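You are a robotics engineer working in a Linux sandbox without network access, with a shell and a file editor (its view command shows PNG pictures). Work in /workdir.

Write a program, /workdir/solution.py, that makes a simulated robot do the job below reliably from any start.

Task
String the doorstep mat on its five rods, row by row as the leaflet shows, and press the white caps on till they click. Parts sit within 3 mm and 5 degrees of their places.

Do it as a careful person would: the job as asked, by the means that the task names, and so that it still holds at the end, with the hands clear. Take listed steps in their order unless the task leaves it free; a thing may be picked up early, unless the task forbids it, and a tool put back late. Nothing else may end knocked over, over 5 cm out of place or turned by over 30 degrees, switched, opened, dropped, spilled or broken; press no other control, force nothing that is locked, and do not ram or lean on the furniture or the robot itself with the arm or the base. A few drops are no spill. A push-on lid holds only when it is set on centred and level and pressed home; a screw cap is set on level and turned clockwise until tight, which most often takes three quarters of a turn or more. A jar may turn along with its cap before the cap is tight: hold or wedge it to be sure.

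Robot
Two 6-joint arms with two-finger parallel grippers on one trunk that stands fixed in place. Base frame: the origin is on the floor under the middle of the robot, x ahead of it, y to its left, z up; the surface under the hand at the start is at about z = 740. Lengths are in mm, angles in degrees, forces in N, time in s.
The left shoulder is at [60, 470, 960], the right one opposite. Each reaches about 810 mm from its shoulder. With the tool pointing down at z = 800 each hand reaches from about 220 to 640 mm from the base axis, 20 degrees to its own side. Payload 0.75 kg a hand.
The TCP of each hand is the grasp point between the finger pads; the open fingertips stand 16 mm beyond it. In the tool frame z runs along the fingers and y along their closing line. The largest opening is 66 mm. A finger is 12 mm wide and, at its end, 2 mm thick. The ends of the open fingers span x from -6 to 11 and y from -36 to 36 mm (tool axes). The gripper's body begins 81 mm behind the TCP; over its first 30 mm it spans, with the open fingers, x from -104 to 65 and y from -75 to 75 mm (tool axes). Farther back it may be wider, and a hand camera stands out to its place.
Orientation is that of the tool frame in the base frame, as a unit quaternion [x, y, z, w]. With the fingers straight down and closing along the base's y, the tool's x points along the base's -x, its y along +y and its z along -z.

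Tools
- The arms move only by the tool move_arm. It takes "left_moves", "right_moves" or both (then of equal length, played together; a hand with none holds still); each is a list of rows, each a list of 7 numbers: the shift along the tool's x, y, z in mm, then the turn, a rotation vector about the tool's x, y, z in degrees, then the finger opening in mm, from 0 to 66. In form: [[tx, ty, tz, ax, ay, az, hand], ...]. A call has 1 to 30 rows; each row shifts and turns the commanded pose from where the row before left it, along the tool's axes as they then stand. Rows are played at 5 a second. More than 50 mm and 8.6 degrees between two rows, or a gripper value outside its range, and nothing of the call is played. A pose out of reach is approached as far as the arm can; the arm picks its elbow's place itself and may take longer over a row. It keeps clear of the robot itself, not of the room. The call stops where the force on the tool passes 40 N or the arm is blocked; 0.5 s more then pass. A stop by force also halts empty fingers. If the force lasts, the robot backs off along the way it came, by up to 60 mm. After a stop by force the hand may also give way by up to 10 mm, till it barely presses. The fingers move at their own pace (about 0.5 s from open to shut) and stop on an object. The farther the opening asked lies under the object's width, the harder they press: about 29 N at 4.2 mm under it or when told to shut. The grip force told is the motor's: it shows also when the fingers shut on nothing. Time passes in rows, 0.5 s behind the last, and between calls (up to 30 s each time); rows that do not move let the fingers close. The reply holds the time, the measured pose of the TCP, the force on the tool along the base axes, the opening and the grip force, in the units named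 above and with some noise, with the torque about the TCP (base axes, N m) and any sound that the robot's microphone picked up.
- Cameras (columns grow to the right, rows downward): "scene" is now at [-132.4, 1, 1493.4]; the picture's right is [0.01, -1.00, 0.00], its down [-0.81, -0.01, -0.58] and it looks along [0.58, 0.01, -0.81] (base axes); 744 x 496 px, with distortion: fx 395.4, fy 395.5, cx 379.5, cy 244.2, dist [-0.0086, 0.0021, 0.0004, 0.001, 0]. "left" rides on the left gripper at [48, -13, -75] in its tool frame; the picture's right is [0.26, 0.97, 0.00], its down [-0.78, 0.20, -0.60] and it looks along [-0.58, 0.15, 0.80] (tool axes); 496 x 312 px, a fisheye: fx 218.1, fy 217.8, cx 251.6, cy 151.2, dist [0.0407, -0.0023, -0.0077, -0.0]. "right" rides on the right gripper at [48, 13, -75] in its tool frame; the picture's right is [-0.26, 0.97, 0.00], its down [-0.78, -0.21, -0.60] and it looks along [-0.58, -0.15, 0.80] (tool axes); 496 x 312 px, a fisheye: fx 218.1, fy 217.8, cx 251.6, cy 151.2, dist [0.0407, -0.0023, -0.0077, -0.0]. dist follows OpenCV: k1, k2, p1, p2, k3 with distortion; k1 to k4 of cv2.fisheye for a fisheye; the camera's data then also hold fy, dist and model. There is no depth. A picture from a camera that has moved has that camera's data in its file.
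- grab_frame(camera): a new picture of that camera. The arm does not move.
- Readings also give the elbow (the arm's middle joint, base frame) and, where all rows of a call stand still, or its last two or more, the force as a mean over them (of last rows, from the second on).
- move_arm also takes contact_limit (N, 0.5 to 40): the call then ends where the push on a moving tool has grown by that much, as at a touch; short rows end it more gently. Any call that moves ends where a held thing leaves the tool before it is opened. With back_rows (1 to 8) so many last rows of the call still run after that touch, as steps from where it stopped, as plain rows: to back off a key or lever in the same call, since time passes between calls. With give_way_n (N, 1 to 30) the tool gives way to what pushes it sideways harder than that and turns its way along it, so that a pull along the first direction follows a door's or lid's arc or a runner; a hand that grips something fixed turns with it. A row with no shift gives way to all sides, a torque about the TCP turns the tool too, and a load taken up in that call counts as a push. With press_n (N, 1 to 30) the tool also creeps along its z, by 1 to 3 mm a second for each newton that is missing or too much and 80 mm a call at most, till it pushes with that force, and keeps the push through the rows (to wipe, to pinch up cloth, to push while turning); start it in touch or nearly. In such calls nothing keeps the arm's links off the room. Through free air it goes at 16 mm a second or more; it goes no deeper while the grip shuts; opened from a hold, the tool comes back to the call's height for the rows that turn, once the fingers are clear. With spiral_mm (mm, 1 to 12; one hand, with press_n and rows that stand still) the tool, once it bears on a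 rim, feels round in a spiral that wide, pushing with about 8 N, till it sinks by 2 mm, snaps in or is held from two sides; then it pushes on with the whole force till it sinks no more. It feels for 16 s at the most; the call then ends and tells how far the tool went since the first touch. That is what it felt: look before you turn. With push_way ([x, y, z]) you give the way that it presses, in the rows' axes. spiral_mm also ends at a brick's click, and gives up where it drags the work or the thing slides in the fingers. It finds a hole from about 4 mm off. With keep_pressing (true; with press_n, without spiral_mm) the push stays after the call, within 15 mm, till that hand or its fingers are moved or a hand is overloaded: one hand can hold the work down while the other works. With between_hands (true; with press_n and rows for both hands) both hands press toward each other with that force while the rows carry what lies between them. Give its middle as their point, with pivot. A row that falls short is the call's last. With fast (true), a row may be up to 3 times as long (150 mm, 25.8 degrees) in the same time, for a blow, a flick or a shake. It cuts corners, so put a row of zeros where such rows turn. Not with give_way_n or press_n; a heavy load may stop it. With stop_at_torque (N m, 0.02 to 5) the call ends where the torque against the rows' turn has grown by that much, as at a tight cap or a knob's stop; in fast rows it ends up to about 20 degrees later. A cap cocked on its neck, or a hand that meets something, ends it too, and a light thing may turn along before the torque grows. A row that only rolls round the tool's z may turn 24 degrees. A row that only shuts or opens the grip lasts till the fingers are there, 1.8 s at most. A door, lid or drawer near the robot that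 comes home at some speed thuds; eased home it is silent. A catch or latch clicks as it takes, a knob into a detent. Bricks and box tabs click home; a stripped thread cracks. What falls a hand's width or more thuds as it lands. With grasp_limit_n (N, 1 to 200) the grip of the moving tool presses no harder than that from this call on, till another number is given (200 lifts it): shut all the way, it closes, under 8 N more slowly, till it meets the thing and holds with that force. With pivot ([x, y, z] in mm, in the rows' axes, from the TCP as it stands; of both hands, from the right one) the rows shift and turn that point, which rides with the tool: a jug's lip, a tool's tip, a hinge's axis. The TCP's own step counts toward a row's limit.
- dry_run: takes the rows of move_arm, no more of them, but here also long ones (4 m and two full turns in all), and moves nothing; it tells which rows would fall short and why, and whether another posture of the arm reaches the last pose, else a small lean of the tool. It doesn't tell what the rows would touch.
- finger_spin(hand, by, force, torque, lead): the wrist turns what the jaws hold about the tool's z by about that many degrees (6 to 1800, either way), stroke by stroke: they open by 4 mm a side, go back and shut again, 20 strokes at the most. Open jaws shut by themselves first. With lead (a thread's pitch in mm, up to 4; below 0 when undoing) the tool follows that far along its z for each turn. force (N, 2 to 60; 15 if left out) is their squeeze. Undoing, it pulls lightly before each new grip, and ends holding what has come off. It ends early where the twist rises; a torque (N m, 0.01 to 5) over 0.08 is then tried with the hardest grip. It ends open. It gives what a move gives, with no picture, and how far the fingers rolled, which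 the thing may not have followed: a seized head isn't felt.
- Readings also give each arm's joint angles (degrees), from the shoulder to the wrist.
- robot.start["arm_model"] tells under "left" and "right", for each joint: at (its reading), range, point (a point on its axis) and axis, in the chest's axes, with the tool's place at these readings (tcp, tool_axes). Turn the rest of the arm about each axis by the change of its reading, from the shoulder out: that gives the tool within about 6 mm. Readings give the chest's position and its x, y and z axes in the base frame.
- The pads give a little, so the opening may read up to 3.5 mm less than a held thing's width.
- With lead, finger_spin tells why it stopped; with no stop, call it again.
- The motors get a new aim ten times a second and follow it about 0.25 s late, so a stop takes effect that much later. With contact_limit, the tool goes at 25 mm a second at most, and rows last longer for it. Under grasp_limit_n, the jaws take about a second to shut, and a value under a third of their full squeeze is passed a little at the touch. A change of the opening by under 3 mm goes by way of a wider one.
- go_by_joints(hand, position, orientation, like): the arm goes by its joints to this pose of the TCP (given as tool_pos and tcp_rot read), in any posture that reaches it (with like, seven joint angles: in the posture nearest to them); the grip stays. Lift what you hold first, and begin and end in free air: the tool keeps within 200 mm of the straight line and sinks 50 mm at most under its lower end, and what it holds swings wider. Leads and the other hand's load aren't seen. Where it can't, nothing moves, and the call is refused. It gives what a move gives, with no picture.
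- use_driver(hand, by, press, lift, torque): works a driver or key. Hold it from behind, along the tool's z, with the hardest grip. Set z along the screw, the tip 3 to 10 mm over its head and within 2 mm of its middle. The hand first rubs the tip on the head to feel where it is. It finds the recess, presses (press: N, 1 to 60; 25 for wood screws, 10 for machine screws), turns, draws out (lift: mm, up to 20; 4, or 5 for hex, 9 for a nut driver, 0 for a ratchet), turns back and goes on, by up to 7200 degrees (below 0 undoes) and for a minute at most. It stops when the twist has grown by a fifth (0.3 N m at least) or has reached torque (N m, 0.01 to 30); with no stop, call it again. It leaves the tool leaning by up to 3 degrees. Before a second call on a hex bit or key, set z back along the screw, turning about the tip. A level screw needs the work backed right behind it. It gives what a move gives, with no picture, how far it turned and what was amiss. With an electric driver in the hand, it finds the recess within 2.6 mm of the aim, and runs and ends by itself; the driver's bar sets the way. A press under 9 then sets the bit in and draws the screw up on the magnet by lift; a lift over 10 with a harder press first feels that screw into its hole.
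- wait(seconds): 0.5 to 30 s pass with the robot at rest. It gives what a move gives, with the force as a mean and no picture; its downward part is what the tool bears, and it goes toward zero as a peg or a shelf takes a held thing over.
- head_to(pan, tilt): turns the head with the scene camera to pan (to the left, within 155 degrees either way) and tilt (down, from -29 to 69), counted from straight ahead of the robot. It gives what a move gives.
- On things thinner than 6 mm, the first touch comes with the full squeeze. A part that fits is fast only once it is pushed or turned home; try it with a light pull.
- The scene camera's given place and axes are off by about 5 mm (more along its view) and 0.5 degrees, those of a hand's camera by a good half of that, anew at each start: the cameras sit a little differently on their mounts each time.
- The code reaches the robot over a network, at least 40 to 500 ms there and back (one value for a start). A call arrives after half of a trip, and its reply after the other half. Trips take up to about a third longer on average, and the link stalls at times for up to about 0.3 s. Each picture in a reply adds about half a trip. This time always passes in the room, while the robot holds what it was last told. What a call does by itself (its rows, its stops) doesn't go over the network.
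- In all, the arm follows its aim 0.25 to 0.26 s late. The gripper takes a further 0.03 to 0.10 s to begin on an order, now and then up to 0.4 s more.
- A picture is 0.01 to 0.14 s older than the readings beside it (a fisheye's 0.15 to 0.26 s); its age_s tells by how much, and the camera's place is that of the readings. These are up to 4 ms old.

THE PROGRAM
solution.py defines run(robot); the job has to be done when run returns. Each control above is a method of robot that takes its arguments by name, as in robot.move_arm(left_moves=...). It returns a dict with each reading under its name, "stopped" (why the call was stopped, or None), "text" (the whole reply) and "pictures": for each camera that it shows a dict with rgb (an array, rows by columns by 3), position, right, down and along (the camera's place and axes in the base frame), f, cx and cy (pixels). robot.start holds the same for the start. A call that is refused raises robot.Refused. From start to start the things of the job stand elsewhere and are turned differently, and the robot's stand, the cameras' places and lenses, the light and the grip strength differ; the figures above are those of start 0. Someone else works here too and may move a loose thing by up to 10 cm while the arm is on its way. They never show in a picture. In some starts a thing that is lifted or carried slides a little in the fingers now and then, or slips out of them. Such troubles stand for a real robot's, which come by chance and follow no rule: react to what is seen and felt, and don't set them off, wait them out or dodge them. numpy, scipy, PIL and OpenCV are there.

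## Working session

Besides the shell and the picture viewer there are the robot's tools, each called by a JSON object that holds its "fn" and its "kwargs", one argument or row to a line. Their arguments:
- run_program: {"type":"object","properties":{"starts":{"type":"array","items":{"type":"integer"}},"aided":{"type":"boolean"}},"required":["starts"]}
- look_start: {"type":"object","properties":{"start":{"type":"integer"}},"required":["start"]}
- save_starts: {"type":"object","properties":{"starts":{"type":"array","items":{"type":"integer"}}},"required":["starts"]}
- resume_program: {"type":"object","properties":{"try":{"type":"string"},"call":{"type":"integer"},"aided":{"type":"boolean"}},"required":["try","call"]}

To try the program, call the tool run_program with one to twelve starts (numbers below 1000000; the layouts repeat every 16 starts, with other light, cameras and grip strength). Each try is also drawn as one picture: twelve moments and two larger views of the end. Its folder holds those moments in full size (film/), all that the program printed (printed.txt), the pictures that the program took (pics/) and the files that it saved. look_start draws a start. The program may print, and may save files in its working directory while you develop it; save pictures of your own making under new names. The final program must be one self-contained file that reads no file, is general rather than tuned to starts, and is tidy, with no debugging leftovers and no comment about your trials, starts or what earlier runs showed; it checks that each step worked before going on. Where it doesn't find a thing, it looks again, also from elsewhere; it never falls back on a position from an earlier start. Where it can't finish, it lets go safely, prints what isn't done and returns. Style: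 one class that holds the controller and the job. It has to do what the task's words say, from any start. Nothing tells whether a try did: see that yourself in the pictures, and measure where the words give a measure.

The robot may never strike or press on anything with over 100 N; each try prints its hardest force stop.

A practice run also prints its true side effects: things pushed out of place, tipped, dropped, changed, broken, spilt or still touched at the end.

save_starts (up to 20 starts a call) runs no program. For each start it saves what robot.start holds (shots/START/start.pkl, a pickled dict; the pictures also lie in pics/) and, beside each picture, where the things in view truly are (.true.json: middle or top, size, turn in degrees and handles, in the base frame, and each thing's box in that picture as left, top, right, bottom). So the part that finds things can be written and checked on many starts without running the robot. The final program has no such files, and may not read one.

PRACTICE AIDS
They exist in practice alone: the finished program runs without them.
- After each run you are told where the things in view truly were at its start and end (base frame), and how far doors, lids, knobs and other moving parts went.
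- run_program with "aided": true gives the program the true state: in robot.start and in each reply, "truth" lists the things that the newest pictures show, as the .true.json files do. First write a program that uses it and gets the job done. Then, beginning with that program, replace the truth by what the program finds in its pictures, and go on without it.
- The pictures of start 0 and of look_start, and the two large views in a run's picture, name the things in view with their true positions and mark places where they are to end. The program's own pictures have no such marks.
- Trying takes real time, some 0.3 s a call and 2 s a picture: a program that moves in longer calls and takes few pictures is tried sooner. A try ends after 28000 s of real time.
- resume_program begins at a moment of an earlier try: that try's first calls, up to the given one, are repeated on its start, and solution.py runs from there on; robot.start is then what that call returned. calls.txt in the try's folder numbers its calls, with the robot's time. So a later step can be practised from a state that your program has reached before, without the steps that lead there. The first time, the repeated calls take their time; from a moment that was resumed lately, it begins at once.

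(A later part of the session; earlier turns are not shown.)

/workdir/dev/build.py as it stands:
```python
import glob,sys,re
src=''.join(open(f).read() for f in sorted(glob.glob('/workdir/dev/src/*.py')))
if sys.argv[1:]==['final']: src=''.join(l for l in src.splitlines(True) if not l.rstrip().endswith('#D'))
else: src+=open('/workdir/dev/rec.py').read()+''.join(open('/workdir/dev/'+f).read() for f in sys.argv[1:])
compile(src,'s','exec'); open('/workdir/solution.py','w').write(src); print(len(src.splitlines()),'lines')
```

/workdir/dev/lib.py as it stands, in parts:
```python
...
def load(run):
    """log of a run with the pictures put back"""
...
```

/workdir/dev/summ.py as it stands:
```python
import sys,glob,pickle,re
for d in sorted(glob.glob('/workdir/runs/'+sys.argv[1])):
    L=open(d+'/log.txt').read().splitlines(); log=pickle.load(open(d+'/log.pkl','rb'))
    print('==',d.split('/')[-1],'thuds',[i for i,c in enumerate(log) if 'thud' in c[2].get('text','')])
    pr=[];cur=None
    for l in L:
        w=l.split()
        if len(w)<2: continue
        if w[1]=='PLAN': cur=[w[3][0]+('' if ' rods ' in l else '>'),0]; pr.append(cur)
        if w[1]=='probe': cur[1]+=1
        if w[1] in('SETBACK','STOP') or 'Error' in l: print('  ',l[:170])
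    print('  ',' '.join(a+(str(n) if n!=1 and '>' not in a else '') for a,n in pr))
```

{"fn": "run_program", "kwargs": {
  "starts": [251,326,331,342,347,362,383,388,405,423,441,451],
  "aided": true
}}

```text
start 251: the program ran to its end; ended at 1459 s after 989 calls; force stops 0; side effects: none; picture: runs/023_start251/film.png
truly, at the start (base frame, mm): black mat link middle [395.0, 429.0, 764.0], turned 161.0 degrees; black mat link middle [322.0, -16.0, 764.0], turned 62.0 degrees; round spacer middle [323.0, 280.0, 764.0], turned -42.0 degrees; red mat link middle [345.0, -241.0, 764.0], turned -119.0 degrees; red mat link middle [453.0, -235.0, 764.0], turned 74.0 degrees; round spacer middle [392.0, 272.0, 764.0], turned 78.0 degrees; black mat link middle [628.0, 445.0, 764.0], turned -157.0 degrees; black mat link middle [494.0, 312.0, 764.0], turned -15.0 degrees; round spacer middle [356.0, 190.0, 764.0], turned -18.0 degrees; red mat link middle [506.0, -302.0, 764.0], turned -90.0 degrees; red mat link middle [671.0, -310.0, 764.0], turned 3.0 degrees; round spacer middle [646.0, 335.0, 764.0], turned -106.0 degrees; long edge strip middle [443.0, 62.0, 760.0], turned -91.0 degrees; rod cap middle [285.0, -483.0, 750.0], turned 120.0 degrees; rod cap middle [363.0, -370.0, 758.0], turned -50.0 degrees; rod cap middle [453.0, -471.0, 758.0], turned 141.0 degrees
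truly, at the end (base frame, mm): black mat link middle [556.0, -57.0, 854.0], turned -90.0 degrees; black mat link middle [557.0, -57.0, 794.0], turned 90.0 degrees; round spacer middle [557.0, 143.0, 884.0], turned -4.0 degrees; red mat link middle [556.0, -137.0, 884.0], turned 90.0 degrees; red mat link middle [556.0, -136.0, 824.0], turned -90.0 degrees; round spacer middle [557.0, 143.0, 824.0], turned 10.0 degrees; black mat link middle [556.0, 104.0, 854.0], turned 90.0 degrees; black mat link middle [557.0, 104.0, 794.0], turned -90.0 degrees; round spacer middle [556.0, -177.0, 854.0], turned -8.0 degrees; red mat link middle [556.0, 23.0, 824.0], turned -90.0 degrees; red mat link middle [556.0, 24.0, 884.0], turned 90.0 degrees; round spacer middle [557.0, -177.0, 794.0], turned -5.0 degrees; long edge strip middle [556.0, -17.0, 910.0], turned -90.0 degrees; rod cap middle [556.0, -177.0, 931.0], turned 96.0 degrees; rod cap middle [556.0, -17.0, 931.0], turned 28.0 degrees; rod cap middle [556.0, -97.0, 931.0], turned 144.0 degrees
filled 18 setbacks 2 cpu 160

start 326: the program ran to its end; ended at 1578 s after 960 calls; force stops 0; side effects: none; picture: runs/023_start326/film.png
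truly, at the start (base frame, mm): black mat link middle [322.0, 435.0, 764.0], turned -122.0 degrees; black mat link middle [432.0, 623.0, 764.0], turned -7.0 degrees; round spacer middle [577.0, 580.0, 764.0], turned -129.0 degrees; red mat link middle [377.0, -275.0, 764.0], turned -16.0 degrees; red mat link middle [304.0, -103.0, 764.0], turned 84.0 degrees; round spacer middle [472.0, 258.0, 764.0], turned 63.0 degrees; black mat link middle [334.0, 195.0, 764.0], turned 115.0 degrees; black mat link middle [605.0, 479.0, 764.0], turned -78.0 degrees; round spacer middle [469.0, 378.0, 764.0], turned -111.0 degrees; red mat link middle [442.0, -102.0, 764.0], turned 18.0 degrees; red mat link middle [567.0, -191.0, 764.0], turned 98.0 degrees; round spacer middle [440.0, 443.0, 764.0], turned 18.0 degrees; long edge strip middle [396.0, 183.0, 760.0], turned -90.0 degrees; rod cap middle [285.0, -241.0, 750.0], turned -88.0 degrees; rod cap middle [372.0, -156.0, 758.0], turned 5.0 degrees; rod cap middle [416.0, -199.0, 758.0], turned 143.0 degrees
truly, at the end (base frame, mm): black mat link middle [557.0, 302.0, 854.0], turned -90.0 degrees; black mat link middle [557.0, 142.0, 854.0], turned 90.0 degrees; round spacer middle [556.0, 343.0, 884.0], turned -132.0 degrees; red mat link middle [556.0, 63.0, 884.0], turned -90.0 degrees; red mat link middle [556.0, 223.0, 884.0], turned 90.0 degrees; round spacer middle [557.0, 343.0, 824.0], turned -68.0 degrees; black mat link middle [557.0, 143.0, 794.0], turned 89.0 degrees; black mat link middle [557.0, 303.0, 794.0], turned -90.0 degrees; round spacer middle [557.0, 22.0, 794.0], turned -172.0 degrees; red mat link middle [556.0, 223.0, 824.0], turned -90.0 degrees; red mat link middle [557.0, 63.0, 824.0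], turned 90.0 degrees; round spacer middle [556.0, 23.0, 854.0], turned 35.0 degrees; long edge strip middle [556.0, 182.0, 910.0], turned 90.0 degrees; rod cap middle [556.0, 23.0, 931.0], turned -138.0 degrees; rod cap middle [556.0, 343.0, 931.0], turned 12.0 degrees; rod cap middle [556.0, 263.0, 931.0], turned -147.0 degrees
filled 18 setbacks 2 cpu 169

start 331: the program ran to its end; ended at 1473 s after 934 calls; force stops 0; side effects: none; picture: runs/023_start331/film.png
truly, at the start (base frame, mm): black mat link middle [395.0, 429.0, 764.0], turned 161.0 degrees; black mat link middle [322.0, -16.0, 764.0], turned 62.0 degrees; round spacer middle [323.0, 280.0, 764.0], turned -42.0 degrees; red mat link middle [345.0, -241.0, 764.0], turned -119.0 degrees; red mat link middle [453.0, -235.0, 764.0], turned 74.0 degrees; round spacer middle [392.0, 272.0, 764.0], turned 78.0 degrees; black mat link middle [628.0, 445.0, 764.0], turned -157.0 degrees; black mat link middle [494.0, 312.0, 764.0], turned -15.0 degrees; round spacer middle [356.0, 190.0, 764.0], turned -18.0 degrees; red mat link middle [506.0, -302.0, 764.0], turned -90.0 degrees; red mat link middle [671.0, -310.0, 764.0], turned 3.0 degrees; round spacer middle [646.0, 335.0, 764.0], turned -106.0 degrees; long edge strip middle [443.0, 62.0, 760.0], turned -91.0 degrees; rod cap middle [285.0, -483.0, 750.0], turned 120.0 degrees; rod cap middle [363.0, -370.0, 758.0], turned -50.0 degrees; rod cap middle [453.0, -471.0, 758.0], turned 141.0 degrees
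truly, at the end (base frame, mm): black mat link middle [557.0, -57.0, 854.0], turned -90.0 degrees; black mat link middle [556.0, -56.0, 794.0], turned 90.0 degrees; round spacer middle [556.0, 144.0, 884.0], turned 167.0 degrees; red mat link middle [557.0, -136.0, 884.0], turned 90.0 degrees; red mat link middle [557.0, -137.0, 824.0], turned 90.0 degrees; round spacer middle [557.0, 144.0, 824.0], turned 112.0 degrees; black mat link middle [556.0, 103.0, 854.0], turned 90.0 degrees; black mat link middle [556.0, 104.0, 794.0], turned -90.0 degrees; round spacer middle [557.0, -176.0, 854.0], turned 70.0 degrees; red mat link middle [557.0, 24.0, 824.0], turned -90.0 degrees; red mat link middle [556.0, 24.0, 884.0], turned 90.0 degrees; round spacer middle [557.0, -176.0, 794.0], turned -5.0 degrees; long edge strip middle [556.0, -17.0, 910.0], turned -90.0 degrees; rod cap middle [556.0, -177.0, 931.0], turned 62.0 degrees; rod cap middle [556.0, -17.0, 931.0], turned 32.0 degrees; rod cap middle [556.0, -97.0, 931.0], turned 133.0 degrees
filled 18 setbacks 0 cpu 150

start 342: the program ran to its end; ended at 1487 s after 973 calls; force stops 0; side effects: none; picture: runs/023_start342/film.png
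truly, at the start (base frame, mm): black mat link middle [322.0, 435.0, 764.0], turned -122.0 degrees; black mat link middle [432.0, 623.0, 764.0], turned -7.0 degrees; round spacer middle [577.0, 580.0, 764.0], turned -129.0 degrees; red mat link middle [377.0, -275.0, 764.0], turned -16.0 degrees; red mat link middle [304.0, -103.0, 764.0], turned 84.0 degrees; round spacer middle [472.0, 258.0, 764.0], turned 63.0 degrees; black mat link middle [334.0, 195.0, 764.0], turned 115.0 degrees; black mat link middle [605.0, 479.0, 764.0], turned -78.0 degrees; round spacer middle [469.0, 378.0, 764.0], turned -111.0 degrees; red mat link middle [442.0, -102.0, 764.0], turned 18.0 degrees; red mat link middle [567.0, -191.0, 764.0], turned 98.0 degrees; round spacer middle [440.0, 443.0, 764.0], turned 18.0 degrees; long edge strip middle [396.0, 183.0, 760.0], turned -90.0 degrees; rod cap middle [285.0, -242.0, 750.0], turned -88.0 degrees; rod cap middle [372.0, -156.0, 758.0], turned 5.0 degrees; rod cap middle [416.0, -199.0, 758.0], turned 143.0 degrees
truly, at the end (base frame, mm): black mat link middle [556.0, 302.0, 854.0], turned -90.0 degrees; black mat link middle [556.0, 143.0, 854.0], turned 90.0 degrees; round spacer middle [556.0, 343.0, 884.0], turned -152.0 degrees; red mat link middle [556.0, 62.0, 884.0], turned -90.0 degrees; red mat link middle [555.0, 223.0, 884.0], turned 90.0 degrees; round spacer middle [556.0, 343.0, 824.0], turned 157.0 degrees; black mat link middle [555.0, 142.0, 794.0], turned 90.0 degrees; black mat link middle [555.0, 303.0, 794.0], turned -90.0 degrees; round spacer middle [555.0, 23.0, 794.0], turned 156.0 degrees; red mat link middle [556.0, 223.0, 824.0], turned -90.0 degrees; red mat link middle [556.0, 63.0, 824.0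], turned -90.0 degrees; round spacer middle [556.0, 23.0, 854.0], turned -82.0 degrees; long edge strip middle [555.0, 183.0, 910.0], turned 90.0 degrees; rod cap middle [556.0, 22.0, 931.0], turned 161.0 degrees; rod cap middle [556.0, 342.0, 931.0], turned 8.0 degrees; rod cap middle [556.0, 262.0, 931.0], turned 81.0 degrees
filled 18 setbacks 1 cpu 168

start 347: the program ran to its end; ended at 1464 s after 909 calls; force stops 0; side effects: none; picture: runs/023_start347/film.png
truly, at the start (base frame, mm): black mat link middle [395.0, 429.0, 764.0], turned 161.0 degrees; black mat link middle [322.0, -16.0, 764.0], turned 62.0 degrees; round spacer middle [323.0, 280.0, 764.0], turned -42.0 degrees; red mat link middle [345.0, -241.0, 764.0], turned -119.0 degrees; red mat link middle [453.0, -235.0, 764.0], turned 74.0 degrees; round spacer middle [392.0, 272.0, 764.0], turned 78.0 degrees; black mat link middle [628.0, 445.0, 764.0], turned -157.0 degrees; black mat link middle [494.0, 312.0, 764.0], turned -15.0 degrees; round spacer middle [356.0, 190.0, 764.0], turned -18.0 degrees; red mat link middle [506.0, -302.0, 764.0], turned -90.0 degrees; red mat link middle [671.0, -310.0, 764.0], turned 3.0 degrees; round spacer middle [646.0, 335.0, 764.0], turned -106.0 degrees; long edge strip middle [443.0, 62.0, 760.0], turned -91.0 degrees; rod cap middle [285.0, -483.0, 750.0], turned 120.0 degrees; rod cap middle [363.0, -370.0, 758.0], turned -50.0 degrees; rod cap middle [453.0, -471.0, 758.0], turned 141.0 degrees
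truly, at the end (base frame, mm): black mat link middle [556.0, -58.0, 854.0], turned -90.0 degrees; black mat link middle [557.0, -57.0, 794.0], turned 90.0 degrees; round spacer middle [555.0, 143.0, 884.0], turned 25.0 degrees; red mat link middle [556.0, -137.0, 884.0], turned 90.0 degrees; red mat link middle [556.0, -137.0, 824.0], turned 90.0 degrees; round spacer middle [556.0, 143.0, 824.0], turned 112.0 degrees; black mat link middle [556.0, 103.0, 854.0], turned 91.0 degrees; black mat link middle [556.0, 103.0, 794.0], turned -90.0 degrees; round spacer middle [555.0, -177.0, 854.0], turned -106.0 degrees; red mat link middle [556.0, 23.0, 824.0], turned -90.0 degrees; red mat link middle [555.0, 22.0, 884.0], turned 90.0 degrees; round spacer middle [557.0, -178.0, 794.0], turned 33.0 degrees; long edge strip middle [556.0, -17.0, 910.0], turned -90.0 degrees; rod cap middle [556.0, -177.0, 931.0], turned 81.0 degrees; rod cap middle [556.0, -17.0, 931.0], turned 76.0 degrees; rod cap middle [556.0, -97.0, 931.0], turned 141.0 degrees
filled 18 setbacks 0 cpu 147

start 362: the program ran to its end; ended at 1744 s after 954 calls; force stops 0; side effects: none; picture: runs/023_start362/film.png
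truly, at the start (base frame, mm): black mat link middle [464.0, -21.0, 764.0], turned -53.0 degrees; black mat link middle [674.0, 371.0, 764.0], turned -29.0 degrees; round spacer middle [452.0, 278.0, 764.0], turned 115.0 degrees; red mat link middle [344.0, -360.0, 764.0], turned -107.0 degrees; red mat link middle [524.0, -481.0, 764.0], turned 151.0 degrees; round spacer middle [444.0, 91.0, 764.0], turned -33.0 degrees; black mat link middle [488.0, 114.0, 764.0], turned -90.0 degrees; black mat link middle [518.0, 481.0, 752.0], turned -5.0 degrees; round spacer middle [469.0, 338.0, 764.0], turned 167.0 degrees; red mat link middle [452.0, -181.0, 764.0], turned -116.0 degrees; red mat link middle [649.0, -486.0, 764.0], turned 52.0 degrees; round spacer middle [348.0, 352.0, 764.0], turned -95.0 degrees; long edge strip middle [331.0, 32.0, 760.0], turned 82.0 degrees; rod cap middle [285.0, -341.0, 753.0], turned -12.0 degrees; rod cap middle [425.0, -347.0, 758.0], turned -48.0 degrees; rod cap middle [450.0, -283.0, 758.0], turned 73.0 degrees
truly, at the end (base frame, mm): black mat link middle [556.0, 103.0, 794.0], turned -90.0 degrees; black mat link middle [556.0, 103.0, 854.0], turned -90.0 degrees; round spacer middle [555.0, 143.0, 824.0], turned 134.0 degrees; red mat link middle [556.0, -138.0, 824.0], turned 90.0 degrees; red mat link middle [556.0, -138.0, 884.0], turned 90.0 degrees; round spacer middle [556.0, -177.0, 794.0], turned -34.0 degrees; black mat link middle [557.0, -57.0, 794.0], turned 90.0 degrees; black mat link middle [555.0, -57.0, 854.0], turned 90.0 degrees; round spacer middle [556.0, -176.0, 854.0], turned -36.0 degrees; red mat link middle [556.0, 24.0, 824.0], turned -90.0 degrees; red mat link middle [555.0, 23.0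, 884.0], turned 90.0 degrees; round spacer middle [556.0, 143.0, 884.0], turned 140.0 degrees; long edge strip middle [556.0, -17.0, 910.0], turned 90.0 degrees; rod cap middle [556.0, -177.0, 931.0], turned -127.0 degrees; rod cap middle [556.0, -97.0, 931.0], turned 30.0 degrees; rod cap middle [556.0, 63.0, 931.0], turned 154.0 degrees
filled 18 setbacks 0 cpu 197

start 383: the program ran to its end; ended at 1636 s after 980 calls; force stops 0; side effects: none; picture: runs/023_start383/film.png
truly, at the start (base frame, mm): black mat link middle [366.0, 268.0, 764.0], turned -90.0 degrees; black mat link middle [369.0, 408.0, 764.0], turned -64.0 degrees; round spacer middle [316.0, 104.0, 764.0], turned 120.0 degrees; red mat link middle [345.0, -327.0, 764.0], turned -90.0 degrees; red mat link middle [498.0, -337.0, 764.0], turned -42.0 degrees; round spacer middle [414.0, 494.0, 755.0], turned -74.0 degrees; black mat link middle [520.0, 372.0, 764.0], turned -111.0 degrees; black mat link middle [617.0, 340.0, 764.0], turned -93.0 degrees; round spacer middle [464.0, 417.0, 764.0], turned -100.0 degrees; red mat link middle [354.0, -151.0, 764.0], turned -89.0 degrees; red mat link middle [472.0, -134.0, 764.0], turned -96.0 degrees; round spacer middle [687.0, 260.0, 764.0], turned 133.0 degrees; long edge strip middle [396.0, -17.0, 760.0], turned -90.0 degrees; rod cap middle [285.0, -404.0, 753.0], turned 64.0 degrees; rod cap middle [349.0, -463.0, 758.0], turned 148.0 degrees; rod cap middle [395.0, -355.0, 758.0], turned -127.0 degrees
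truly, at the end (base frame, mm): black mat link middle [555.0, 104.0, 854.0], turned 90.0 degrees; black mat link middle [556.0, -57.0, 854.0], turned -90.0 degrees; round spacer middle [555.0, 143.0, 824.0], turned 161.0 degrees; red mat link middle [556.0, -137.0, 884.0], turned 90.0 degrees; red mat link middle [556.0, -137.0, 824.0], turned 90.0 degrees; round spacer middle [556.0, 144.0, 884.0], turned -36.0 degrees; black mat link middle [556.0, -57.0, 794.0], turned -90.0 degrees; black mat link middle [556.0, 104.0, 794.0], turned -90.0 degrees; round spacer middle [556.0, -177.0, 854.0], turned -113.0 degrees; red mat link middle [556.0, 24.0, 884.0], turned -90.0 degrees; red mat link middle [555.0, 23.0, 824.0], turned -90.0 degrees; round spacer middle [557.0, -177.0, 794.0], turned 129.0 degrees; long edge strip middle [556.0, -17.0, 910.0], turned -90.0 degrees; rod cap middle [556.0, -177.0, 931.0], turned -84.0 degrees; rod cap middle [556.0, -97.0, 931.0], turned 136.0 degrees; rod cap middle [556.0, 63.0, 931.0], turned 30.0 degrees
filled 18 setbacks 1 cpu 139

start 388: the program ran to its end; ended at 869 s after 490 calls; force stops 0; side effects: none; picture: runs/023_start388/film.png
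truly, at the start (base frame, mm): black mat link middle [352.0, 414.0, 764.0], turned -88.0 degrees; black mat link middle [444.0, 511.0, 762.0], turned 38.0 degrees; round spacer middle [525.0, 225.0, 764.0], turned -21.0 degrees; red mat link middle [435.0, -231.0, 764.0], turned -99.0 degrees; red mat link middle [527.0, -157.0, 764.0], turned 93.0 degrees; round spacer middle [548.0, 532.0, 755.0], turned -109.0 degrees; black mat link middle [736.0, 323.0, 764.0], turned -70.0 degrees; black mat link middle [612.0, 348.0, 764.0], turned -100.0 degrees; round spacer middle [363.0, 303.0, 764.0], turned -175.0 degrees; red mat link middle [666.0, -262.0, 764.0], turned 13.0 degrees; red mat link middle [363.0, -313.0, 764.0], turned 82.0 degrees; round spacer middle [484.0, 315.0, 764.0], turned 132.0 degrees; long edge strip middle [403.0, 75.0, 760.0], turned -109.0 degrees; rod cap middle [512.0, -512.0, 749.0], turned -173.0 degrees; rod cap middle [507.0, -384.0, 758.0], turned -145.0 degrees; rod cap middle [548.0, -344.0, 758.0], turned -63.0 degrees
truly, at the end (base frame, mm): black mat link middle [607.0, -6.0, 794.0], turned -90.0 degrees; black mat link middle [606.0, 153.0, 854.0], turned -90.0 degrees; round spacer middle [607.0, -127.0, 794.0], turned -4.0 degrees; red mat link middle [435.0, -231.0, 764.0], turned -99.0 degrees; red mat link middle [606.0, -86.0, 824.0], turned 90.0 degrees; round spacer middle [548.0, 532.0, 755.0], turned -109.0 degrees; black mat link middle [760.0, 327.0, 764.0], turned -79.0 degrees; black mat link middle [607.0, 153.0, 794.0], turned -90.0 degrees; round spacer middle [363.0, 303.0, 764.0], turned -175.0 degrees; red mat link middle [606.0, 74.0, 824.0], turned 90.0 degrees; red mat link middle [363.0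, -313.0, 764.0], turned 81.0 degrees; round spacer middle [607.0, 193.0, 824.0], turned -106.0 degrees; long edge strip middle [403.0, 75.0, 760.0], turned -109.0 degrees; rod cap middle [512.0, -512.0, 749.0], turned -173.0 degrees; rod cap middle [507.0, -384.0, 758.0], turned -145.0 degrees; rod cap middle [548.0, -344.0, 758.0], turned -63.0 degrees
Not done: black link of row 3, spacer of row 3, spacer of row 4, red link of row 4, red link of row 4, edge strip of row 5, cap of row 6, cap of row 6, cap of row 6, cap of row 6, cap of row 6 (no black link is in sight and in reach).
filled 7 setbacks 18 cpu 112

start 405: the program ran to its end; ended at 1341 s after 869 calls; force stops 0; side effects: none; picture: runs/023_start405/film.png
truly, at the start (base frame, mm): black mat link middle [416.0, 268.0, 764.0], turned 38.0 degrees; black mat link middle [608.0, 82.0, 764.0], turned 90.0 degrees; round spacer middle [467.0, 112.0, 764.0], turned -27.0 degrees; red mat link middle [455.0, -162.0, 764.0], turned -83.0 degrees; red mat link middle [481.0, -427.0, 764.0], turned 140.0 degrees; round spacer middle [567.0, 284.0, 764.0], turned -131.0 degrees; black mat link middle [547.0, 195.0, 764.0], turned 12.0 degrees; black mat link middle [657.0, 277.0, 764.0], turned -30.0 degrees; round spacer middle [365.0, 439.0, 764.0], turned 121.0 degrees; red mat link middle [330.0, -41.0, 764.0], turned -85.0 degrees; red mat link middle [689.0, -315.0, 764.0], turned 123.0 degrees; round spacer middle [648.0, 359.0, 764.0], turned -123.0 degrees; long edge strip middle [396.0, -17.0, 760.0], turned -90.0 degrees; rod cap middle [361.0, -316.0, 758.0], turned -70.0 degrees; rod cap middle [407.0, -447.0, 758.0], turned -75.0 degrees; rod cap middle [413.0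, -541.0, 749.0], turned -32.0 degrees
truly, at the end (base frame, mm): black mat link middle [557.0, -57.0, 854.0], turned 90.0 degrees; black mat link middle [556.0, 103.0, 794.0], turned 90.0 degrees; round spacer middle [556.0, -177.0, 794.0], turned -26.0 degrees; red mat link middle [556.0, 23.0, 824.0], turned -90.0 degrees; red mat link middle [557.0, -138.0, 884.0], turned 90.0 degrees; round spacer middle [556.0, 143.0, 824.0], turned 166.0 degrees; black mat link middle [557.0, -57.0, 794.0], turned -90.0 degrees; black mat link middle [556.0, 103.0, 854.0], turned -90.0 degrees; round spacer middle [556.0, 143.0, 884.0], turned 178.0 degrees; red mat link middle [556.0, 23.0, 884.0], turned -90.0 degrees; red mat link middle [557.0, -137.0, 824.0], turned -90.0 degrees; round spacer middle [556.0, -177.0, 854.0], turned -47.0 degrees; long edge strip middle [556.0, -16.0, 910.0], turned -90.0 degrees; rod cap middle [556.0, 143.0, 931.0], turned 153.0 degrees; rod cap middle [556.0, -17.0, 931.0], turned -107.0 degrees; rod cap middle [556.0, -177.0, 931.0], turned 116.0 degrees
filled 18 setbacks 0 cpu 173

start 423: the program ran to its end; ended at 1404 s after 895 calls; force stops 0; side effects: none; picture: runs/023_start423/film.png
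truly, at the start (base frame, mm): black mat link middle [476.0, 338.0, 764.0], turned 37.0 degrees; black mat link middle [617.0, 119.0, 764.0], turned -80.0 degrees; round spacer middle [333.0, 371.0, 764.0], turned 21.0 degrees; red mat link middle [622.0, -412.0, 752.0], turned -9.0 degrees; red mat link middle [494.0, -399.0, 762.0], turned -110.0 degrees; round spacer middle [391.0, 356.0, 764.0], turned 102.0 degrees; black mat link middle [636.0, 343.0, 764.0], turned -159.0 degrees; black mat link middle [387.0, 572.0, 761.0], turned 149.0 degrees; round spacer middle [400.0, 465.0, 764.0], turned -116.0 degrees; red mat link middle [506.0, -202.0, 764.0], turned -90.0 degrees; red mat link middle [318.0, -222.0, 764.0], turned 78.0 degrees; round spacer middle [487.0, 489.0, 764.0], turned 165.0 degrees; long edge strip middle [396.0, 83.0, 760.0], turned -90.0 degrees; rod cap middle [380.0, -281.0, 758.0], turned 9.0 degrees; rod cap middle [416.0, -235.0, 758.0], turned 170.0 degrees; rod cap middle [490.0, -293.0, 758.0], turned -179.0 degrees
truly, at the end (base frame, mm): black mat link middle [557.0, 204.0, 854.0], turned 90.0 degrees; black mat link middle [556.0, 203.0, 794.0], turned -90.0 degrees; round spacer middle [556.0, -77.0, 854.0], turned 67.0 degrees; red mat link middle [556.0, -37.0, 884.0], turned 90.0 degrees; red mat link middle [556.0, 124.0, 884.0], turned -90.0 degrees; round spacer middle [556.0, -77.0, 794.0], turned 121.0 degrees; black mat link middle [556.0, 43.0, 794.0], turned 90.0 degrees; black mat link middle [556.0, 43.0, 854.0], turned -89.0 degrees; round spacer middle [556.0, 243.0, 884.0], turned -120.0 degrees; red mat link middle [556.0, 123.0, 824.0], turned -90.0 degrees; red mat link middle [556.0, -38.0,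 824.0], turned 90.0 degrees; round spacer middle [556.0, 243.0, 824.0], turned 161.0 degrees; long edge strip middle [556.0, 83.0, 910.0], turned -90.0 degrees; rod cap middle [556.0, -77.0, 931.0], turned -30.0 degrees; rod cap middle [556.0, 163.0, 931.0], turned -47.0 degrees; rod cap middle [556.0, 83.0, 931.0], turned -69.0 degrees
filled 18 setbacks 0 cpu 158

start 441: the program ran to its end; ended at 1569 s after 941 calls; force stops 0; side effects: none; picture: runs/023_start441/film.png
truly, at the start (base frame, mm): black mat link middle [441.0, 73.0, 764.0], turned -89.0 degrees; black mat link middle [485.0, 140.0, 764.0], turned 86.0 degrees; round spacer middle [570.0, 479.0, 764.0], turned -39.0 degrees; red mat link middle [571.0, -409.0, 764.0], turned -97.0 degrees; red mat link middle [547.0, -286.0, 764.0], turned -19.0 degrees; round spacer middle [310.0, 475.0, 764.0], turned -75.0 degrees; black mat link middle [630.0, 390.0, 764.0], turned 104.0 degrees; black mat link middle [401.0, 241.0, 764.0], turned -159.0 degrees; round spacer middle [642.0, 482.0, 764.0], turned -63.0 degrees; red mat link middle [645.0, -318.0, 764.0], turned 75.0 degrees; red mat link middle [462.0, -440.0, 762.0], turned 156.0 degrees; round spacer middle [635.0, 276.0, 764.0], turned -149.0 degrees; long edge strip middle [372.0, -1.0, 760.0], turned 87.0 degrees; rod cap middle [358.0, -287.0, 758.0], turned 136.0 degrees; rod cap middle [395.0, -341.0, 758.0], turned -30.0 degrees; rod cap middle [476.0, -357.0, 758.0], turned -90.0 degrees
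truly, at the end (base frame, mm): black mat link middle [556.0, -8.0, 794.0], turned -91.0 degrees; black mat link middle [556.0, 153.0, 794.0], turned 90.0 degrees; round spacer middle [556.0, 193.0, 824.0], turned -13.0 degrees; red mat link middle [555.0, 73.0, 884.0], turned -90.0 degrees; red mat link middle [555.0, 73.0, 824.0], turned -90.0 degrees; round spacer middle [556.0, 193.0, 884.0], turned 171.0 degrees; black mat link middle [556.0, -7.0, 854.0], turned 90.0 degrees; black mat link middle [556.0, 153.0, 854.0], turned 90.0 degrees; round spacer middle [556.0, -128.0, 854.0], turned -39.0 degrees; red mat link middle [555.0, -88.0, 824.0], turned 90.0 degrees; red mat link middle [555.0, -88.0, 884.0], turned -90.0 degrees; round spacer middle [556.0, -127.0, 794.0], turned -172.0 degrees; long edge strip middle [555.0, 33.0, 910.0], turned 90.0 degrees; rod cap middle [556.0, 33.0, 931.0], turned -161.0 degrees; rod cap middle [556.0, -47.0, 931.0], turned 56.0 degrees; rod cap middle [556.0, 113.0, 931.0], turned 41.0 degrees
filled 18 setbacks 0 cpu 131

start 451: the program ran to its end; ended at 1499 s after 873 calls; force stops 0; side effects: none; picture: runs/023_start451/film.png
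truly, at the start (base frame, mm): black mat link middle [349.0, 488.0, 755.0], turned -171.0 degrees; black mat link middle [633.0, 292.0, 764.0], turned -95.0 degrees; round spacer middle [421.0, 169.0, 764.0], turned 37.0 degrees; red mat link middle [451.0, -499.0, 761.0], turned 34.0 degrees; red mat link middle [436.0, -302.0, 764.0], turned -90.0 degrees; round spacer middle [377.0, 156.0, 764.0], turned 166.0 degrees; black mat link middle [394.0, 257.0, 764.0], turned 178.0 degrees; black mat link middle [551.0, 441.0, 764.0], turned -162.0 degrees; round spacer middle [442.0, 322.0, 764.0], turned 175.0 degrees; red mat link middle [669.0, -446.0, 764.0], turned -76.0 degrees; red mat link middle [303.0, -366.0, 764.0], turned 91.0 degrees; round spacer middle [498.0, 145.0, 764.0], turned 157.0 degrees; long edge strip middle [413.0, -69.0, 760.0], turned 67.0 degrees; rod cap middle [401.0, -256.0, 758.0], turned -176.0 degrees; rod cap middle [440.0, -404.0, 758.0], turned 177.0 degrees; rod cap middle [476.0, -407.0, 758.0], turned -90.0 degrees
truly, at the end (base frame, mm): black mat link middle [556.0, -57.0, 854.0], turned -90.0 degrees; black mat link middle [557.0, 104.0, 794.0], turned -90.0 degrees; round spacer middle [556.0, 144.0, 824.0], turned 24.0 degrees; red mat link middle [556.0, 23.0, 884.0], turned 90.0 degrees; red mat link middle [556.0, 24.0, 824.0], turned -90.0 degrees; round spacer middle [556.0, -176.0, 854.0], turned 171.0 degrees; black mat link middle [557.0, -57.0, 794.0], turned -90.0 degrees; black mat link middle [556.0, 104.0, 854.0], turned 90.0 degrees; round spacer middle [556.0, 143.0, 884.0], turned 115.0 degrees; red mat link middle [556.0, -137.0, 824.0], turned 89.0 degrees; red mat link middle [556.0, -137.0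, 884.0], turned -90.0 degrees; round spacer middle [556.0, -176.0, 794.0], turned -151.0 degrees; long edge strip middle [556.0, -17.0, 910.0], turned 90.0 degrees; rod cap middle [556.0, 63.0, 931.0], turned -90.0 degrees; rod cap middle [556.0, -177.0, 931.0], turned 173.0 degrees; rod cap middle [556.0, -17.0, 931.0], turned -51.0 degrees
filled 18 setbacks 0 cpu 136
```

```bash
cd /workdir/dev; python build.py final; python summ.py '023*' | uniq -f1 | cut -c1-120; awk '$1>=135 && $1<=185 && $2!="glide"' ../runs/023_start388/log.txt | cut -c1-140; awk '$1>=460 && $1<=480 && $2!="glide" && $2!="travel"' ../runs/023_start388/log.txt | cut -c1-140 | head -20; python - <<'EOF'
import pickle,glob,numpy as np
# moves of loose parts between pictures with no grip in between
for d in sorted(glob.glob('/workdir/runs/01[68]*')+glob.glob('/workdir/runs/02[23]*')):
    L=pickle.load(open(d+'/log.pkl','rb')); prev=None; grip=False
    for i,l in enumerate(L):
        if l[0]=='move_arm' and any(r[6]==0 for k,v in l[1].items() if k.endswith('moves') for r in v): grip=True
        if l[0]=='grab_frame' and l[1]['camera']=='scene':
            T=[(t['name'],np.array(t['centre']),t['yaw']) for t in l[2].get('truth',[])]
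            if prev and not grip:
                far=lambda A,B:[a for a in A if not any(a[0]==b[0] and np.linalg.norm(a[1]-b[1])<8 for b in B)]
                g,n=far(prev,T),far(T,prev)
                if g and n: print(d[-4:],i,g[0][0],g[0][1][:2],g[0][2],'->',n[0][1][:2],n[0][2])
            prev,grip=T,False
EOF
```

```text
1669 lines
== 023_start251 thuds []
   95 STOP ['stopped in row 7 (left hand): the held thing left the tool; the commanded pose is now the measured one']
   95 SETBACK the black link slipped out of the fingers
   795 SETBACK the cap sits badly in the fingers
   b0 b b s> s s r> r r b b> b s s r> r r e c> c c0 c c4 c c
== 023_start326 thuds []
   163 SETBACK the spacer is not where it was seen
   724 STOP ['stopped in row 5 (left hand): the held thing left the tool; the commanded pose is now the measured one']
   724 SETBACK the left arm stopped: stopped in row 5 (left hand): the held thing left the tool; the commanded pose is n
   b b s s r> r r> r b b s s r r> r e c c> c c> c2 c> c c
== 023_start331 thuds []
   b b s> s s r> r r b b> b s> s s r> r r e c> c c c c c
== 023_start342 thuds []
   162 SETBACK the spacer is not where it was seen
   b b s s r> r r> r b b s s r r> r e c c> c c> c c> c c3
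== 023_start347 thuds []
   b b s> s s r> r r b b> b s> s s r r e c> c c c c c
== 023_start362 thuds []
   b b> b s s r r b b s> s s r> r r e c> c c c c c3
== 023_start383 thuds []
   976 STOP ['stopped in row 4 (right hand): the held thing left the tool; the commanded pose is now the measured one']
   976 SETBACK the right arm stopped: stopped in row 4 (right hand): the held thing left the tool; the commanded pose is
   b b> b s> s s6 r> r r b b> b s> s s2 r r e c> c c c c c
== 023_start388 thuds []
   132 SETBACK the fingers did not close on the black link
   334 SETBACK the red link has moved
   474 SETBACK the black link cannot be gripped as it lies
   476 SETBACK no black link is in sight and in reach
   b b> b> b s> s s r> r0 r> r r b
== 023_start405 thuds []
   b b> b s s r r b b> b s> s s2 r r e c> c c c c c
== 023_start423 thuds []
   b b s> s s r> r r b b s s r> r r e c> c c> c c c c
== 023_start441 thuds []
   b b s> s s r> r r b b s> s s r> r r e c> c c> c c c c
== 023_start451 thuds []
   b b> b s> s s r r b b> b s s r r e c> c c c c c
135   changes [0.05 0.10 0.19]
135   sits black link scene [0.03 -0.01 0.12] 0.24 0.00
135   found black link [761.7 329.9 764.0] 0.48 scene
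136     travel [353.3 397.1 830.9] miss [0.4 0.2 1.1 0.4 -0.0 -0.2] w 65.90
137   inspect black link [351.0 415.2 764.3] [-2.2 0.0 1.0] up 0.99 [0.76] 0.75 True
138     travel [370.8 410.5 830.9] miss [-0.7 -0.9 -1.5 -0.1 0.4 0.0] w 65.90
139   inspect black link [350.9 415.4 764.2] [-2.4 0.2 0.9] up 0.99 [0.76 0.69] 0.63 True
139 PLAN 1 black link [350.9 415.4 764.2] left 23.65 rest [20.0 0.0 20.2] lean 20 55 depth 0 t 243
140     travel [354.4 395.8 827.6] miss [1.6 1.9 1.0 0.3 -0.3 0.3] w 58.90
143   near [0.33 -0.20 -0.38 0.12 -0.09 -0.03] [0.67]
143   near share 0.93
147   near [0.39 -0.11 -0.40 0.20 -0.16 -0.08] [0.67 0.63]
147   near share 0.93
149   gripped 24.40 23.20
152   held [-0.02 -0.56 0.66 -0.03 -0.51 0.10] [0.70] at [351.9 414.1 790.5]
154     travel [431.7 398.6 808.5] miss [-0.7 -1.1 -2.0 0.0 0.6 0.3] w 23.90
161     travel [250.0 520.0 1050.0] miss [-0.3 3.0 -3.5 -0.5 0.3 0.1] w 35.80
162   changes [0.05 0.10 0.19]
162   sits black link scene [0.01 -0.01 0.03] 0.19 0.00
162   found black link [456.9 398.4 760.6] 0.81 scene
163     travel [477.6 410.4 826.4] miss [-0.8 -0.4 -2.1 0.2 0.3 -0.0] w 65.90
164   inspect black link [456.8 398.2 760.4] [-0.00 -0.19 -0.20] up -0.00 [0.87] 0.99 True
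165     travel [450.7 421.6 826.4] miss [-0.9 -0.1 2.0 0.1 0.1 0.0] w 65.90
166   inspect black link [457.4 398.1 760.3] [0.50 -0.30 -0.27] up 0.00 [0.86 0.76] 1.00 True
166 PLAN 1 black link [457.4 398.1 760.3] left 6.45 rods [-10.0 -13.4 0.0] lean 24 90 depth 120 t 313
167     travel [466.0 403.2 815.8] miss [-0.5 0.6 -2.7 0.2 0.3 -0.2] w 65.90
170   near [-0.49 0.42 0.03 0.03 -0.10 -0.04] [0.86]
170   near share 0.92
175   near [-0.59 0.21 0.17 0.09 -0.26 -0.03] [0.86 0.84]
175   near share 0.92
177   gripped 29.50 30.00
180   held [-0.95 -0.30 -0.24 0.14 -0.15 0.09] [0.84] at [458.5 397.0 786.1]
182     travel [596.5 7.0 990.5] miss [0.3 -0.2 -9.9 1.3 0.7 -0.0] w 29.50
185   held [0.21 -0.03 0.24 0.04 0.09 0.08] [0.88] at [609.9 -4.8 964.2]
185   probe (0, 0) 6.42 121.79
460    depth 5.20 False
461    depth 6.40 False
462    depth 12.67 False
464   held [-0.13 -0.15 -0.10 0.29 0.01 -0.03] [0.67] at [608.2 155.0 935.6]
471   changes [0.05 0.10 0.19]
471   sits black link scene [0.20 0.06 0.73] 0.65 0.83
472   changes [0.05 0.10 0.19]
472   sits black link scene [0.01 -0.00 0.06] 0.19 0.01
474   inspect black link [761.4 330.5 763.7] [-0.31 0.67 -0.37] up 1.00 [0.79] 0.89 True
474 SETBACK the black link cannot be gripped as it lies
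476   changes [0.05 0.10 0.19]
476   sits black link scene [0.02 -0.01 0.09] 0.20 0.01
476 SETBACK no black link is in sight and in reach
477   changes [0.05 0.10 0.19]
477   sits black link scene [0.01 -0.00 0.07] 0.19 0.01
477 SETBACK no black link is in sight and in reach
478   changes [0.05 0.10 0.19]
478   sits black link scene [0.01 -0.00 0.07] 0.20 0.01
478 SETBACK no black link is in sight and in reach
479   changes [0.05 0.09 0.19]
rt49 596 red mat link [ 511. -496.] -95.0 -> [ 450. -562.] -104.0
rt76 163 round spacer [442. 126.] -9.0 -> [454. 217.] -9.0
t234 152 black mat link [674. 371.] -29.0 -> [647. 313.] -43.0
t268 121 black mat link [539. 394.] -13.0 -> [469. 357.] -9.0
t326 165 round spacer [472. 258.] 63.0 -> [485. 346.] 57.0
t342 164 round spacer [472. 258.] 63.0 -> [453. 320.] 58.0
t388 336 red mat link [496. -45.] 90.0 -> [ 455. -110.] 90.0
```

```bash
cd /workdir/dev; export OMP_NUM_THREADS=1; awk '$1>=112 && $1<=134' ../runs/023_start388/log.txt | cut -c1-150; python - <<'EOF'
import pickle
L=pickle.load(open('/workdir/runs/023_start388/log.pkl','rb'))
for i in range(112,136):
    if L[i][0]=='grab_frame': print(i,[(t['centre'],t['yaw'],t['tilt']) for t in L[i][2].get('truth',[]) if t['centre'][0]>700])
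EOF
echo; awk '$1>=715 && $1<=740 && $2!="travel"' ../runs/023_start326/log.txt | cut -c1-150; echo;  awk '$1>=966 && $1<=990 && $2!="travel"' ../runs/023_start383/log.txt | cut -c1-150
```

```text
112     glide [0.6 0.4 -7.9] miss [-0.1 -0.0 1.3 0.0 -0.3 -0.0] F [-0.5 -0.8 2.0] w 23.20 q3 53.40
114     glide [0.0 0.0 153.6] miss [1.7 1.8 -3.1 -0.2 0.2 0.2] F [0.8 0.1 -3.9] w 35.10 q3 40.10
115     travel [250.0 520.0 1050.0] miss [-2.3 0.2 0.4 -0.9 -1.0 -0.0] w 35.10
116   changes [0.05 0.10 0.19]
116   sits black link scene [0.01 -0.20 -0.23] 0.65 0.97
117   changes [0.05 0.10 0.19]
117   sits black link scene [0.00 -0.00 0.01] 0.19 0.00
118     travel [710.1 354.0 821.3] miss [-1.1 2.4 -3.8 0.4 0.5 0.1] w 65.90
119   inspect black link [737.8 325.7 763.4] [-0.76 0.07 -0.59] up 1.00 [0.85] 0.95 True
119 PLAN 1 black link [737.8 325.7 763.4] left 31.54 rest [-20.0 0.0 21.8] lean 34 56 depth 0 t 201
120     travel [730.8 344.5 833.8] miss [-0.2 0.4 -1.5 0.3 0.3 0.1] w 58.90
121     glide [0.2 -0.4 -17.2] miss [-0.5 -0.9 -2.5 -0.1 0.5 0.0] F [-6.1 0.3 2.7] w 58.90 q3 47.73
123   near [-0.22 -0.32 -0.23 -0.30 0.11 -0.16] [0.83]
123   near share 0.94
124     glide [0.4 0.7 -13.1] miss [-0.6 -1.4 0.9 -0.1 -0.0 0.1] F [-6.1 0.9 3.1] w 58.90 q3 48.66
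125     glide [0.6 1.4 -14.9] miss [1.1 0.1 1.7 -0.0 -0.2 -0.4] F [-8.7 1.3 2.4] w 58.90 q3 47.80
126     glide [-1.1 -0.1 -1.7] miss [-0.8 1.3 -5.2 0.2 0.0 -0.1] F [4.3 0.4 1.3] w 58.90 q3 48.72
127     glide [0.8 -1.3 5.2] miss [-0.7 1.7 -2.0 0.2 0.2 0.1] F [8.8 -0.3 -3.0] w 58.90 q3 48.59
128     glide [0.7 -1.7 2.0] miss [-0.16 0.10 0.62 -0.31 0.06 0.38] F [8.3 -1.0 -4.3] w 58.90 q3 48.57
130   near [-0.47 -0.29 0.23 -0.15 0.34 -0.12] [0.83 0.84]
130   near share 0.94
131   gripped 0.00 23.20
132 SETBACK the fingers did not close on the black link
133     glide [0.0 0.0 8.7] miss [-0.4 0.2 -6.9 0.0 0.2 -0.0] F [13.0 -1.4 -4.1] w 59.20 q3 48.19
134     travel [250.0 520.0 1050.0] miss [-2.8 -0.5 2.6 -0.4 -0.6 0.2] w 59.20
116 [([736.0, 323.0, 764.0], -70.0, 0)]
117 [([736.0, 323.0, 764.0], -70.0, 0)]
119 [([736.0, 323.0, 764.0], -70.0, 0)]
123 [([736.0, 323.0, 764.0], -70.0, 0)]
130 [([736.0, 323.0, 764.0], -70.0, 0)]
135 [([760.0, 327.0, 764.0], -79.0, 0)]

715     glide [-0.0 0.5 -4.0] miss [0.07 -0.23 0.14 -0.12 -0.13 -0.02] F [2.1 -0.7 3.5] w 18.60 q3 93.98
715    depth 1.28 False
716     glide [-0.1 0.2 -4.0] miss [-0.70 0.05 -0.19 0.02 0.11 -0.13] F [-1.1 -1.1 1.3] w 18.60 q3 94.29
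716    depth 5.47 False
717     glide [0.0 0.0 -4.0] miss [0.3 -0.3 1.4 -0.1 0.1 -0.1] F [1.2 -1.4 4.1] w 18.60 q3 94.32
717    depth 8.06 False
718     glide [0.0 0.0 -4.0] miss [0.39 -0.21 -0.14 0.04 -0.21 0.23] F [0.3 -0.3 5.0] w 18.60 q3 94.85
718    depth 12.21 False
719     glide [0.0 0.0 -4.0] miss [0.5 -0.3 3.8 -0.1 -0.3 0.0] F [1.0 0.3 7.3] w 18.60 q3 94.99
719    depth 12.39 False
720     glide [0.0 0.0 -4.0] miss [0.9 -0.2 3.6 -0.2 -0.4 0.2] F [0.1 0.7 9.9] w 18.60 q3 95.27
720    depth 12.80 False
721     glide [0.0 0.0 -4.0] miss [0.6 0.1 3.1 -0.2 -0.3 0.2] F [0.3 2.0 12.5] w 18.60 q3 95.53
721    depth 13.67 True
724 STOP ['stopped in row 5 (left hand): the held thing left the tool; the commanded pose is now the measured one']
724 SETBACK the left arm stopped: stopped in row 5 (left hand): the held thing left the tool; the commanded pose is now the measured one
725     glide [0.0 0.0 30.3] miss [-2.1 0.0 -4.8 -0.2 0.5 0.6] F [-0.8 -0.1 -4.5] w 30.40 q3 92.60
727   changes [0.01 0.06 0.11]
727   sits cap scene [0.03 -0.19 -0.30] 0.71 0.50
728   changes [0.01 0.06 0.10]
728   sits cap scene [-0.00 0.00 -0.00] 0.12 0.50
730   inspect cap [416.6 -199.7 758.0] [-0.27 0.09 -0.03] up 1.00 [0.59] 1.00 True
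733   inspect cap [416.8 -199.5 757.9] [-0.05 0.26 -0.09] up 1.00 [0.59 0.69] 1.00 True
733 PLAN 6 cap [416.8 -199.5 757.9] right 7.74 rest [-2.8 0.0 15.0] lean 19 20 depth 0 t 1165
735     glide [-0.2 -0.5 -9.9] miss [-0.24 0.21 0.77 -0.16 0.01 0.06] F [1.2 0.6 3.3] w 44.10 q3 109.89
737   near [-0.21 0.25 0.02 -0.08 -0.06 0.02] [0.69]
737   near share 0.89
738     glide [0.2 0.2 -15.8] miss [0.43 0.27 0.69 0.16 -0.03 -0.20] F [0.4 1.6 2.5] w 44.10 q3 110.06
739     glide [-0.4 -0.3 -14.7] miss [-1.3 -0.8 -0.5 -0.2 0.4 0.0] F [-0.6 0.3 3.7] w 44.10 q3 110.16
740     glide [1.3 0.8 0.5] miss [0.33 -0.87 -0.47 -0.12 -0.13 -0.13] F [-0.3 -0.1 3.1] w 44.10 q3 110.21

966     glide [0.3 0.3 -4.0] miss [0.7 0.3 2.6 -0.0 -0.3 -0.0] F [2.3 1.0 2.4] w 18.90 q3 82.02
966    depth -2.83 False
967     glide [-0.7 -0.3 -4.0] miss [0.6 0.4 2.6 0.3 -0.3 0.1] F [0.1 -0.2 3.4] w 18.90 q3 82.27
967    depth -1.44 False
968     glide [-0.6 -0.4 -4.0] miss [-0.10 -0.58 -0.89 0.03 0.01 0.03] F [0.6 0.1 2.9] w 18.90 q3 82.69
968    depth 3.45 False
969     glide [0.1 0.6 -4.0] miss [0.6 -0.6 1.9 0.1 -0.2 -0.1] F [0.7 -1.3 5.3] w 18.90 q3 82.96
969    depth 5.53 False
970     glide [0.0 0.0 -4.0] miss [1.0 0.1 3.4 0.2 -0.4 -0.1] F [0.9 -2.0 8.2] w 18.90 q3 83.20
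970    depth 6.12 False
971     glide [0.0 0.0 -4.0] miss [-0.3 0.3 2.0 0.2 -0.1 -0.0] F [1.9 -1.7 8.4] w 18.90 q3 83.68
971    depth 8.15 False
972     glide [0.0 0.0 -4.0] miss [0.6 0.7 3.1 0.2 -0.1 -0.0] F [-0.6 -2.5 10.5] w 18.90 q3 83.75
972    depth 9.03 False
973     glide [0.0 0.0 -4.0] miss [1.4 0.1 3.9 0.3 -0.5 -0.2] F [2.3 -3.8 14.5] w 18.90 q3 83.96
973    depth 9.13 True
976 STOP ['stopped in row 4 (right hand): the held thing left the tool; the commanded pose is now the measured one']
976 SETBACK the right arm stopped: stopped in row 4 (right hand): the held thing left the tool; the commanded pose is now the measured one
977     glide [0.0 0.0 22.0] miss [-1.9 -0.5 -9.4 -0.3 1.0 -0.1] F [-0.1 0.1 -4.8] w 30.70 q3 80.61
978     glide [0.0 0.0 9.4] miss [0.31 -0.36 -0.31 -0.02 -0.03 -0.11] F [0.2 0.0 -5.3] w 30.70 q3 79.59
980   changes [0.00]
980   sits cap scene [-0.04 0.04 -0.25] 0.73 0.50
```

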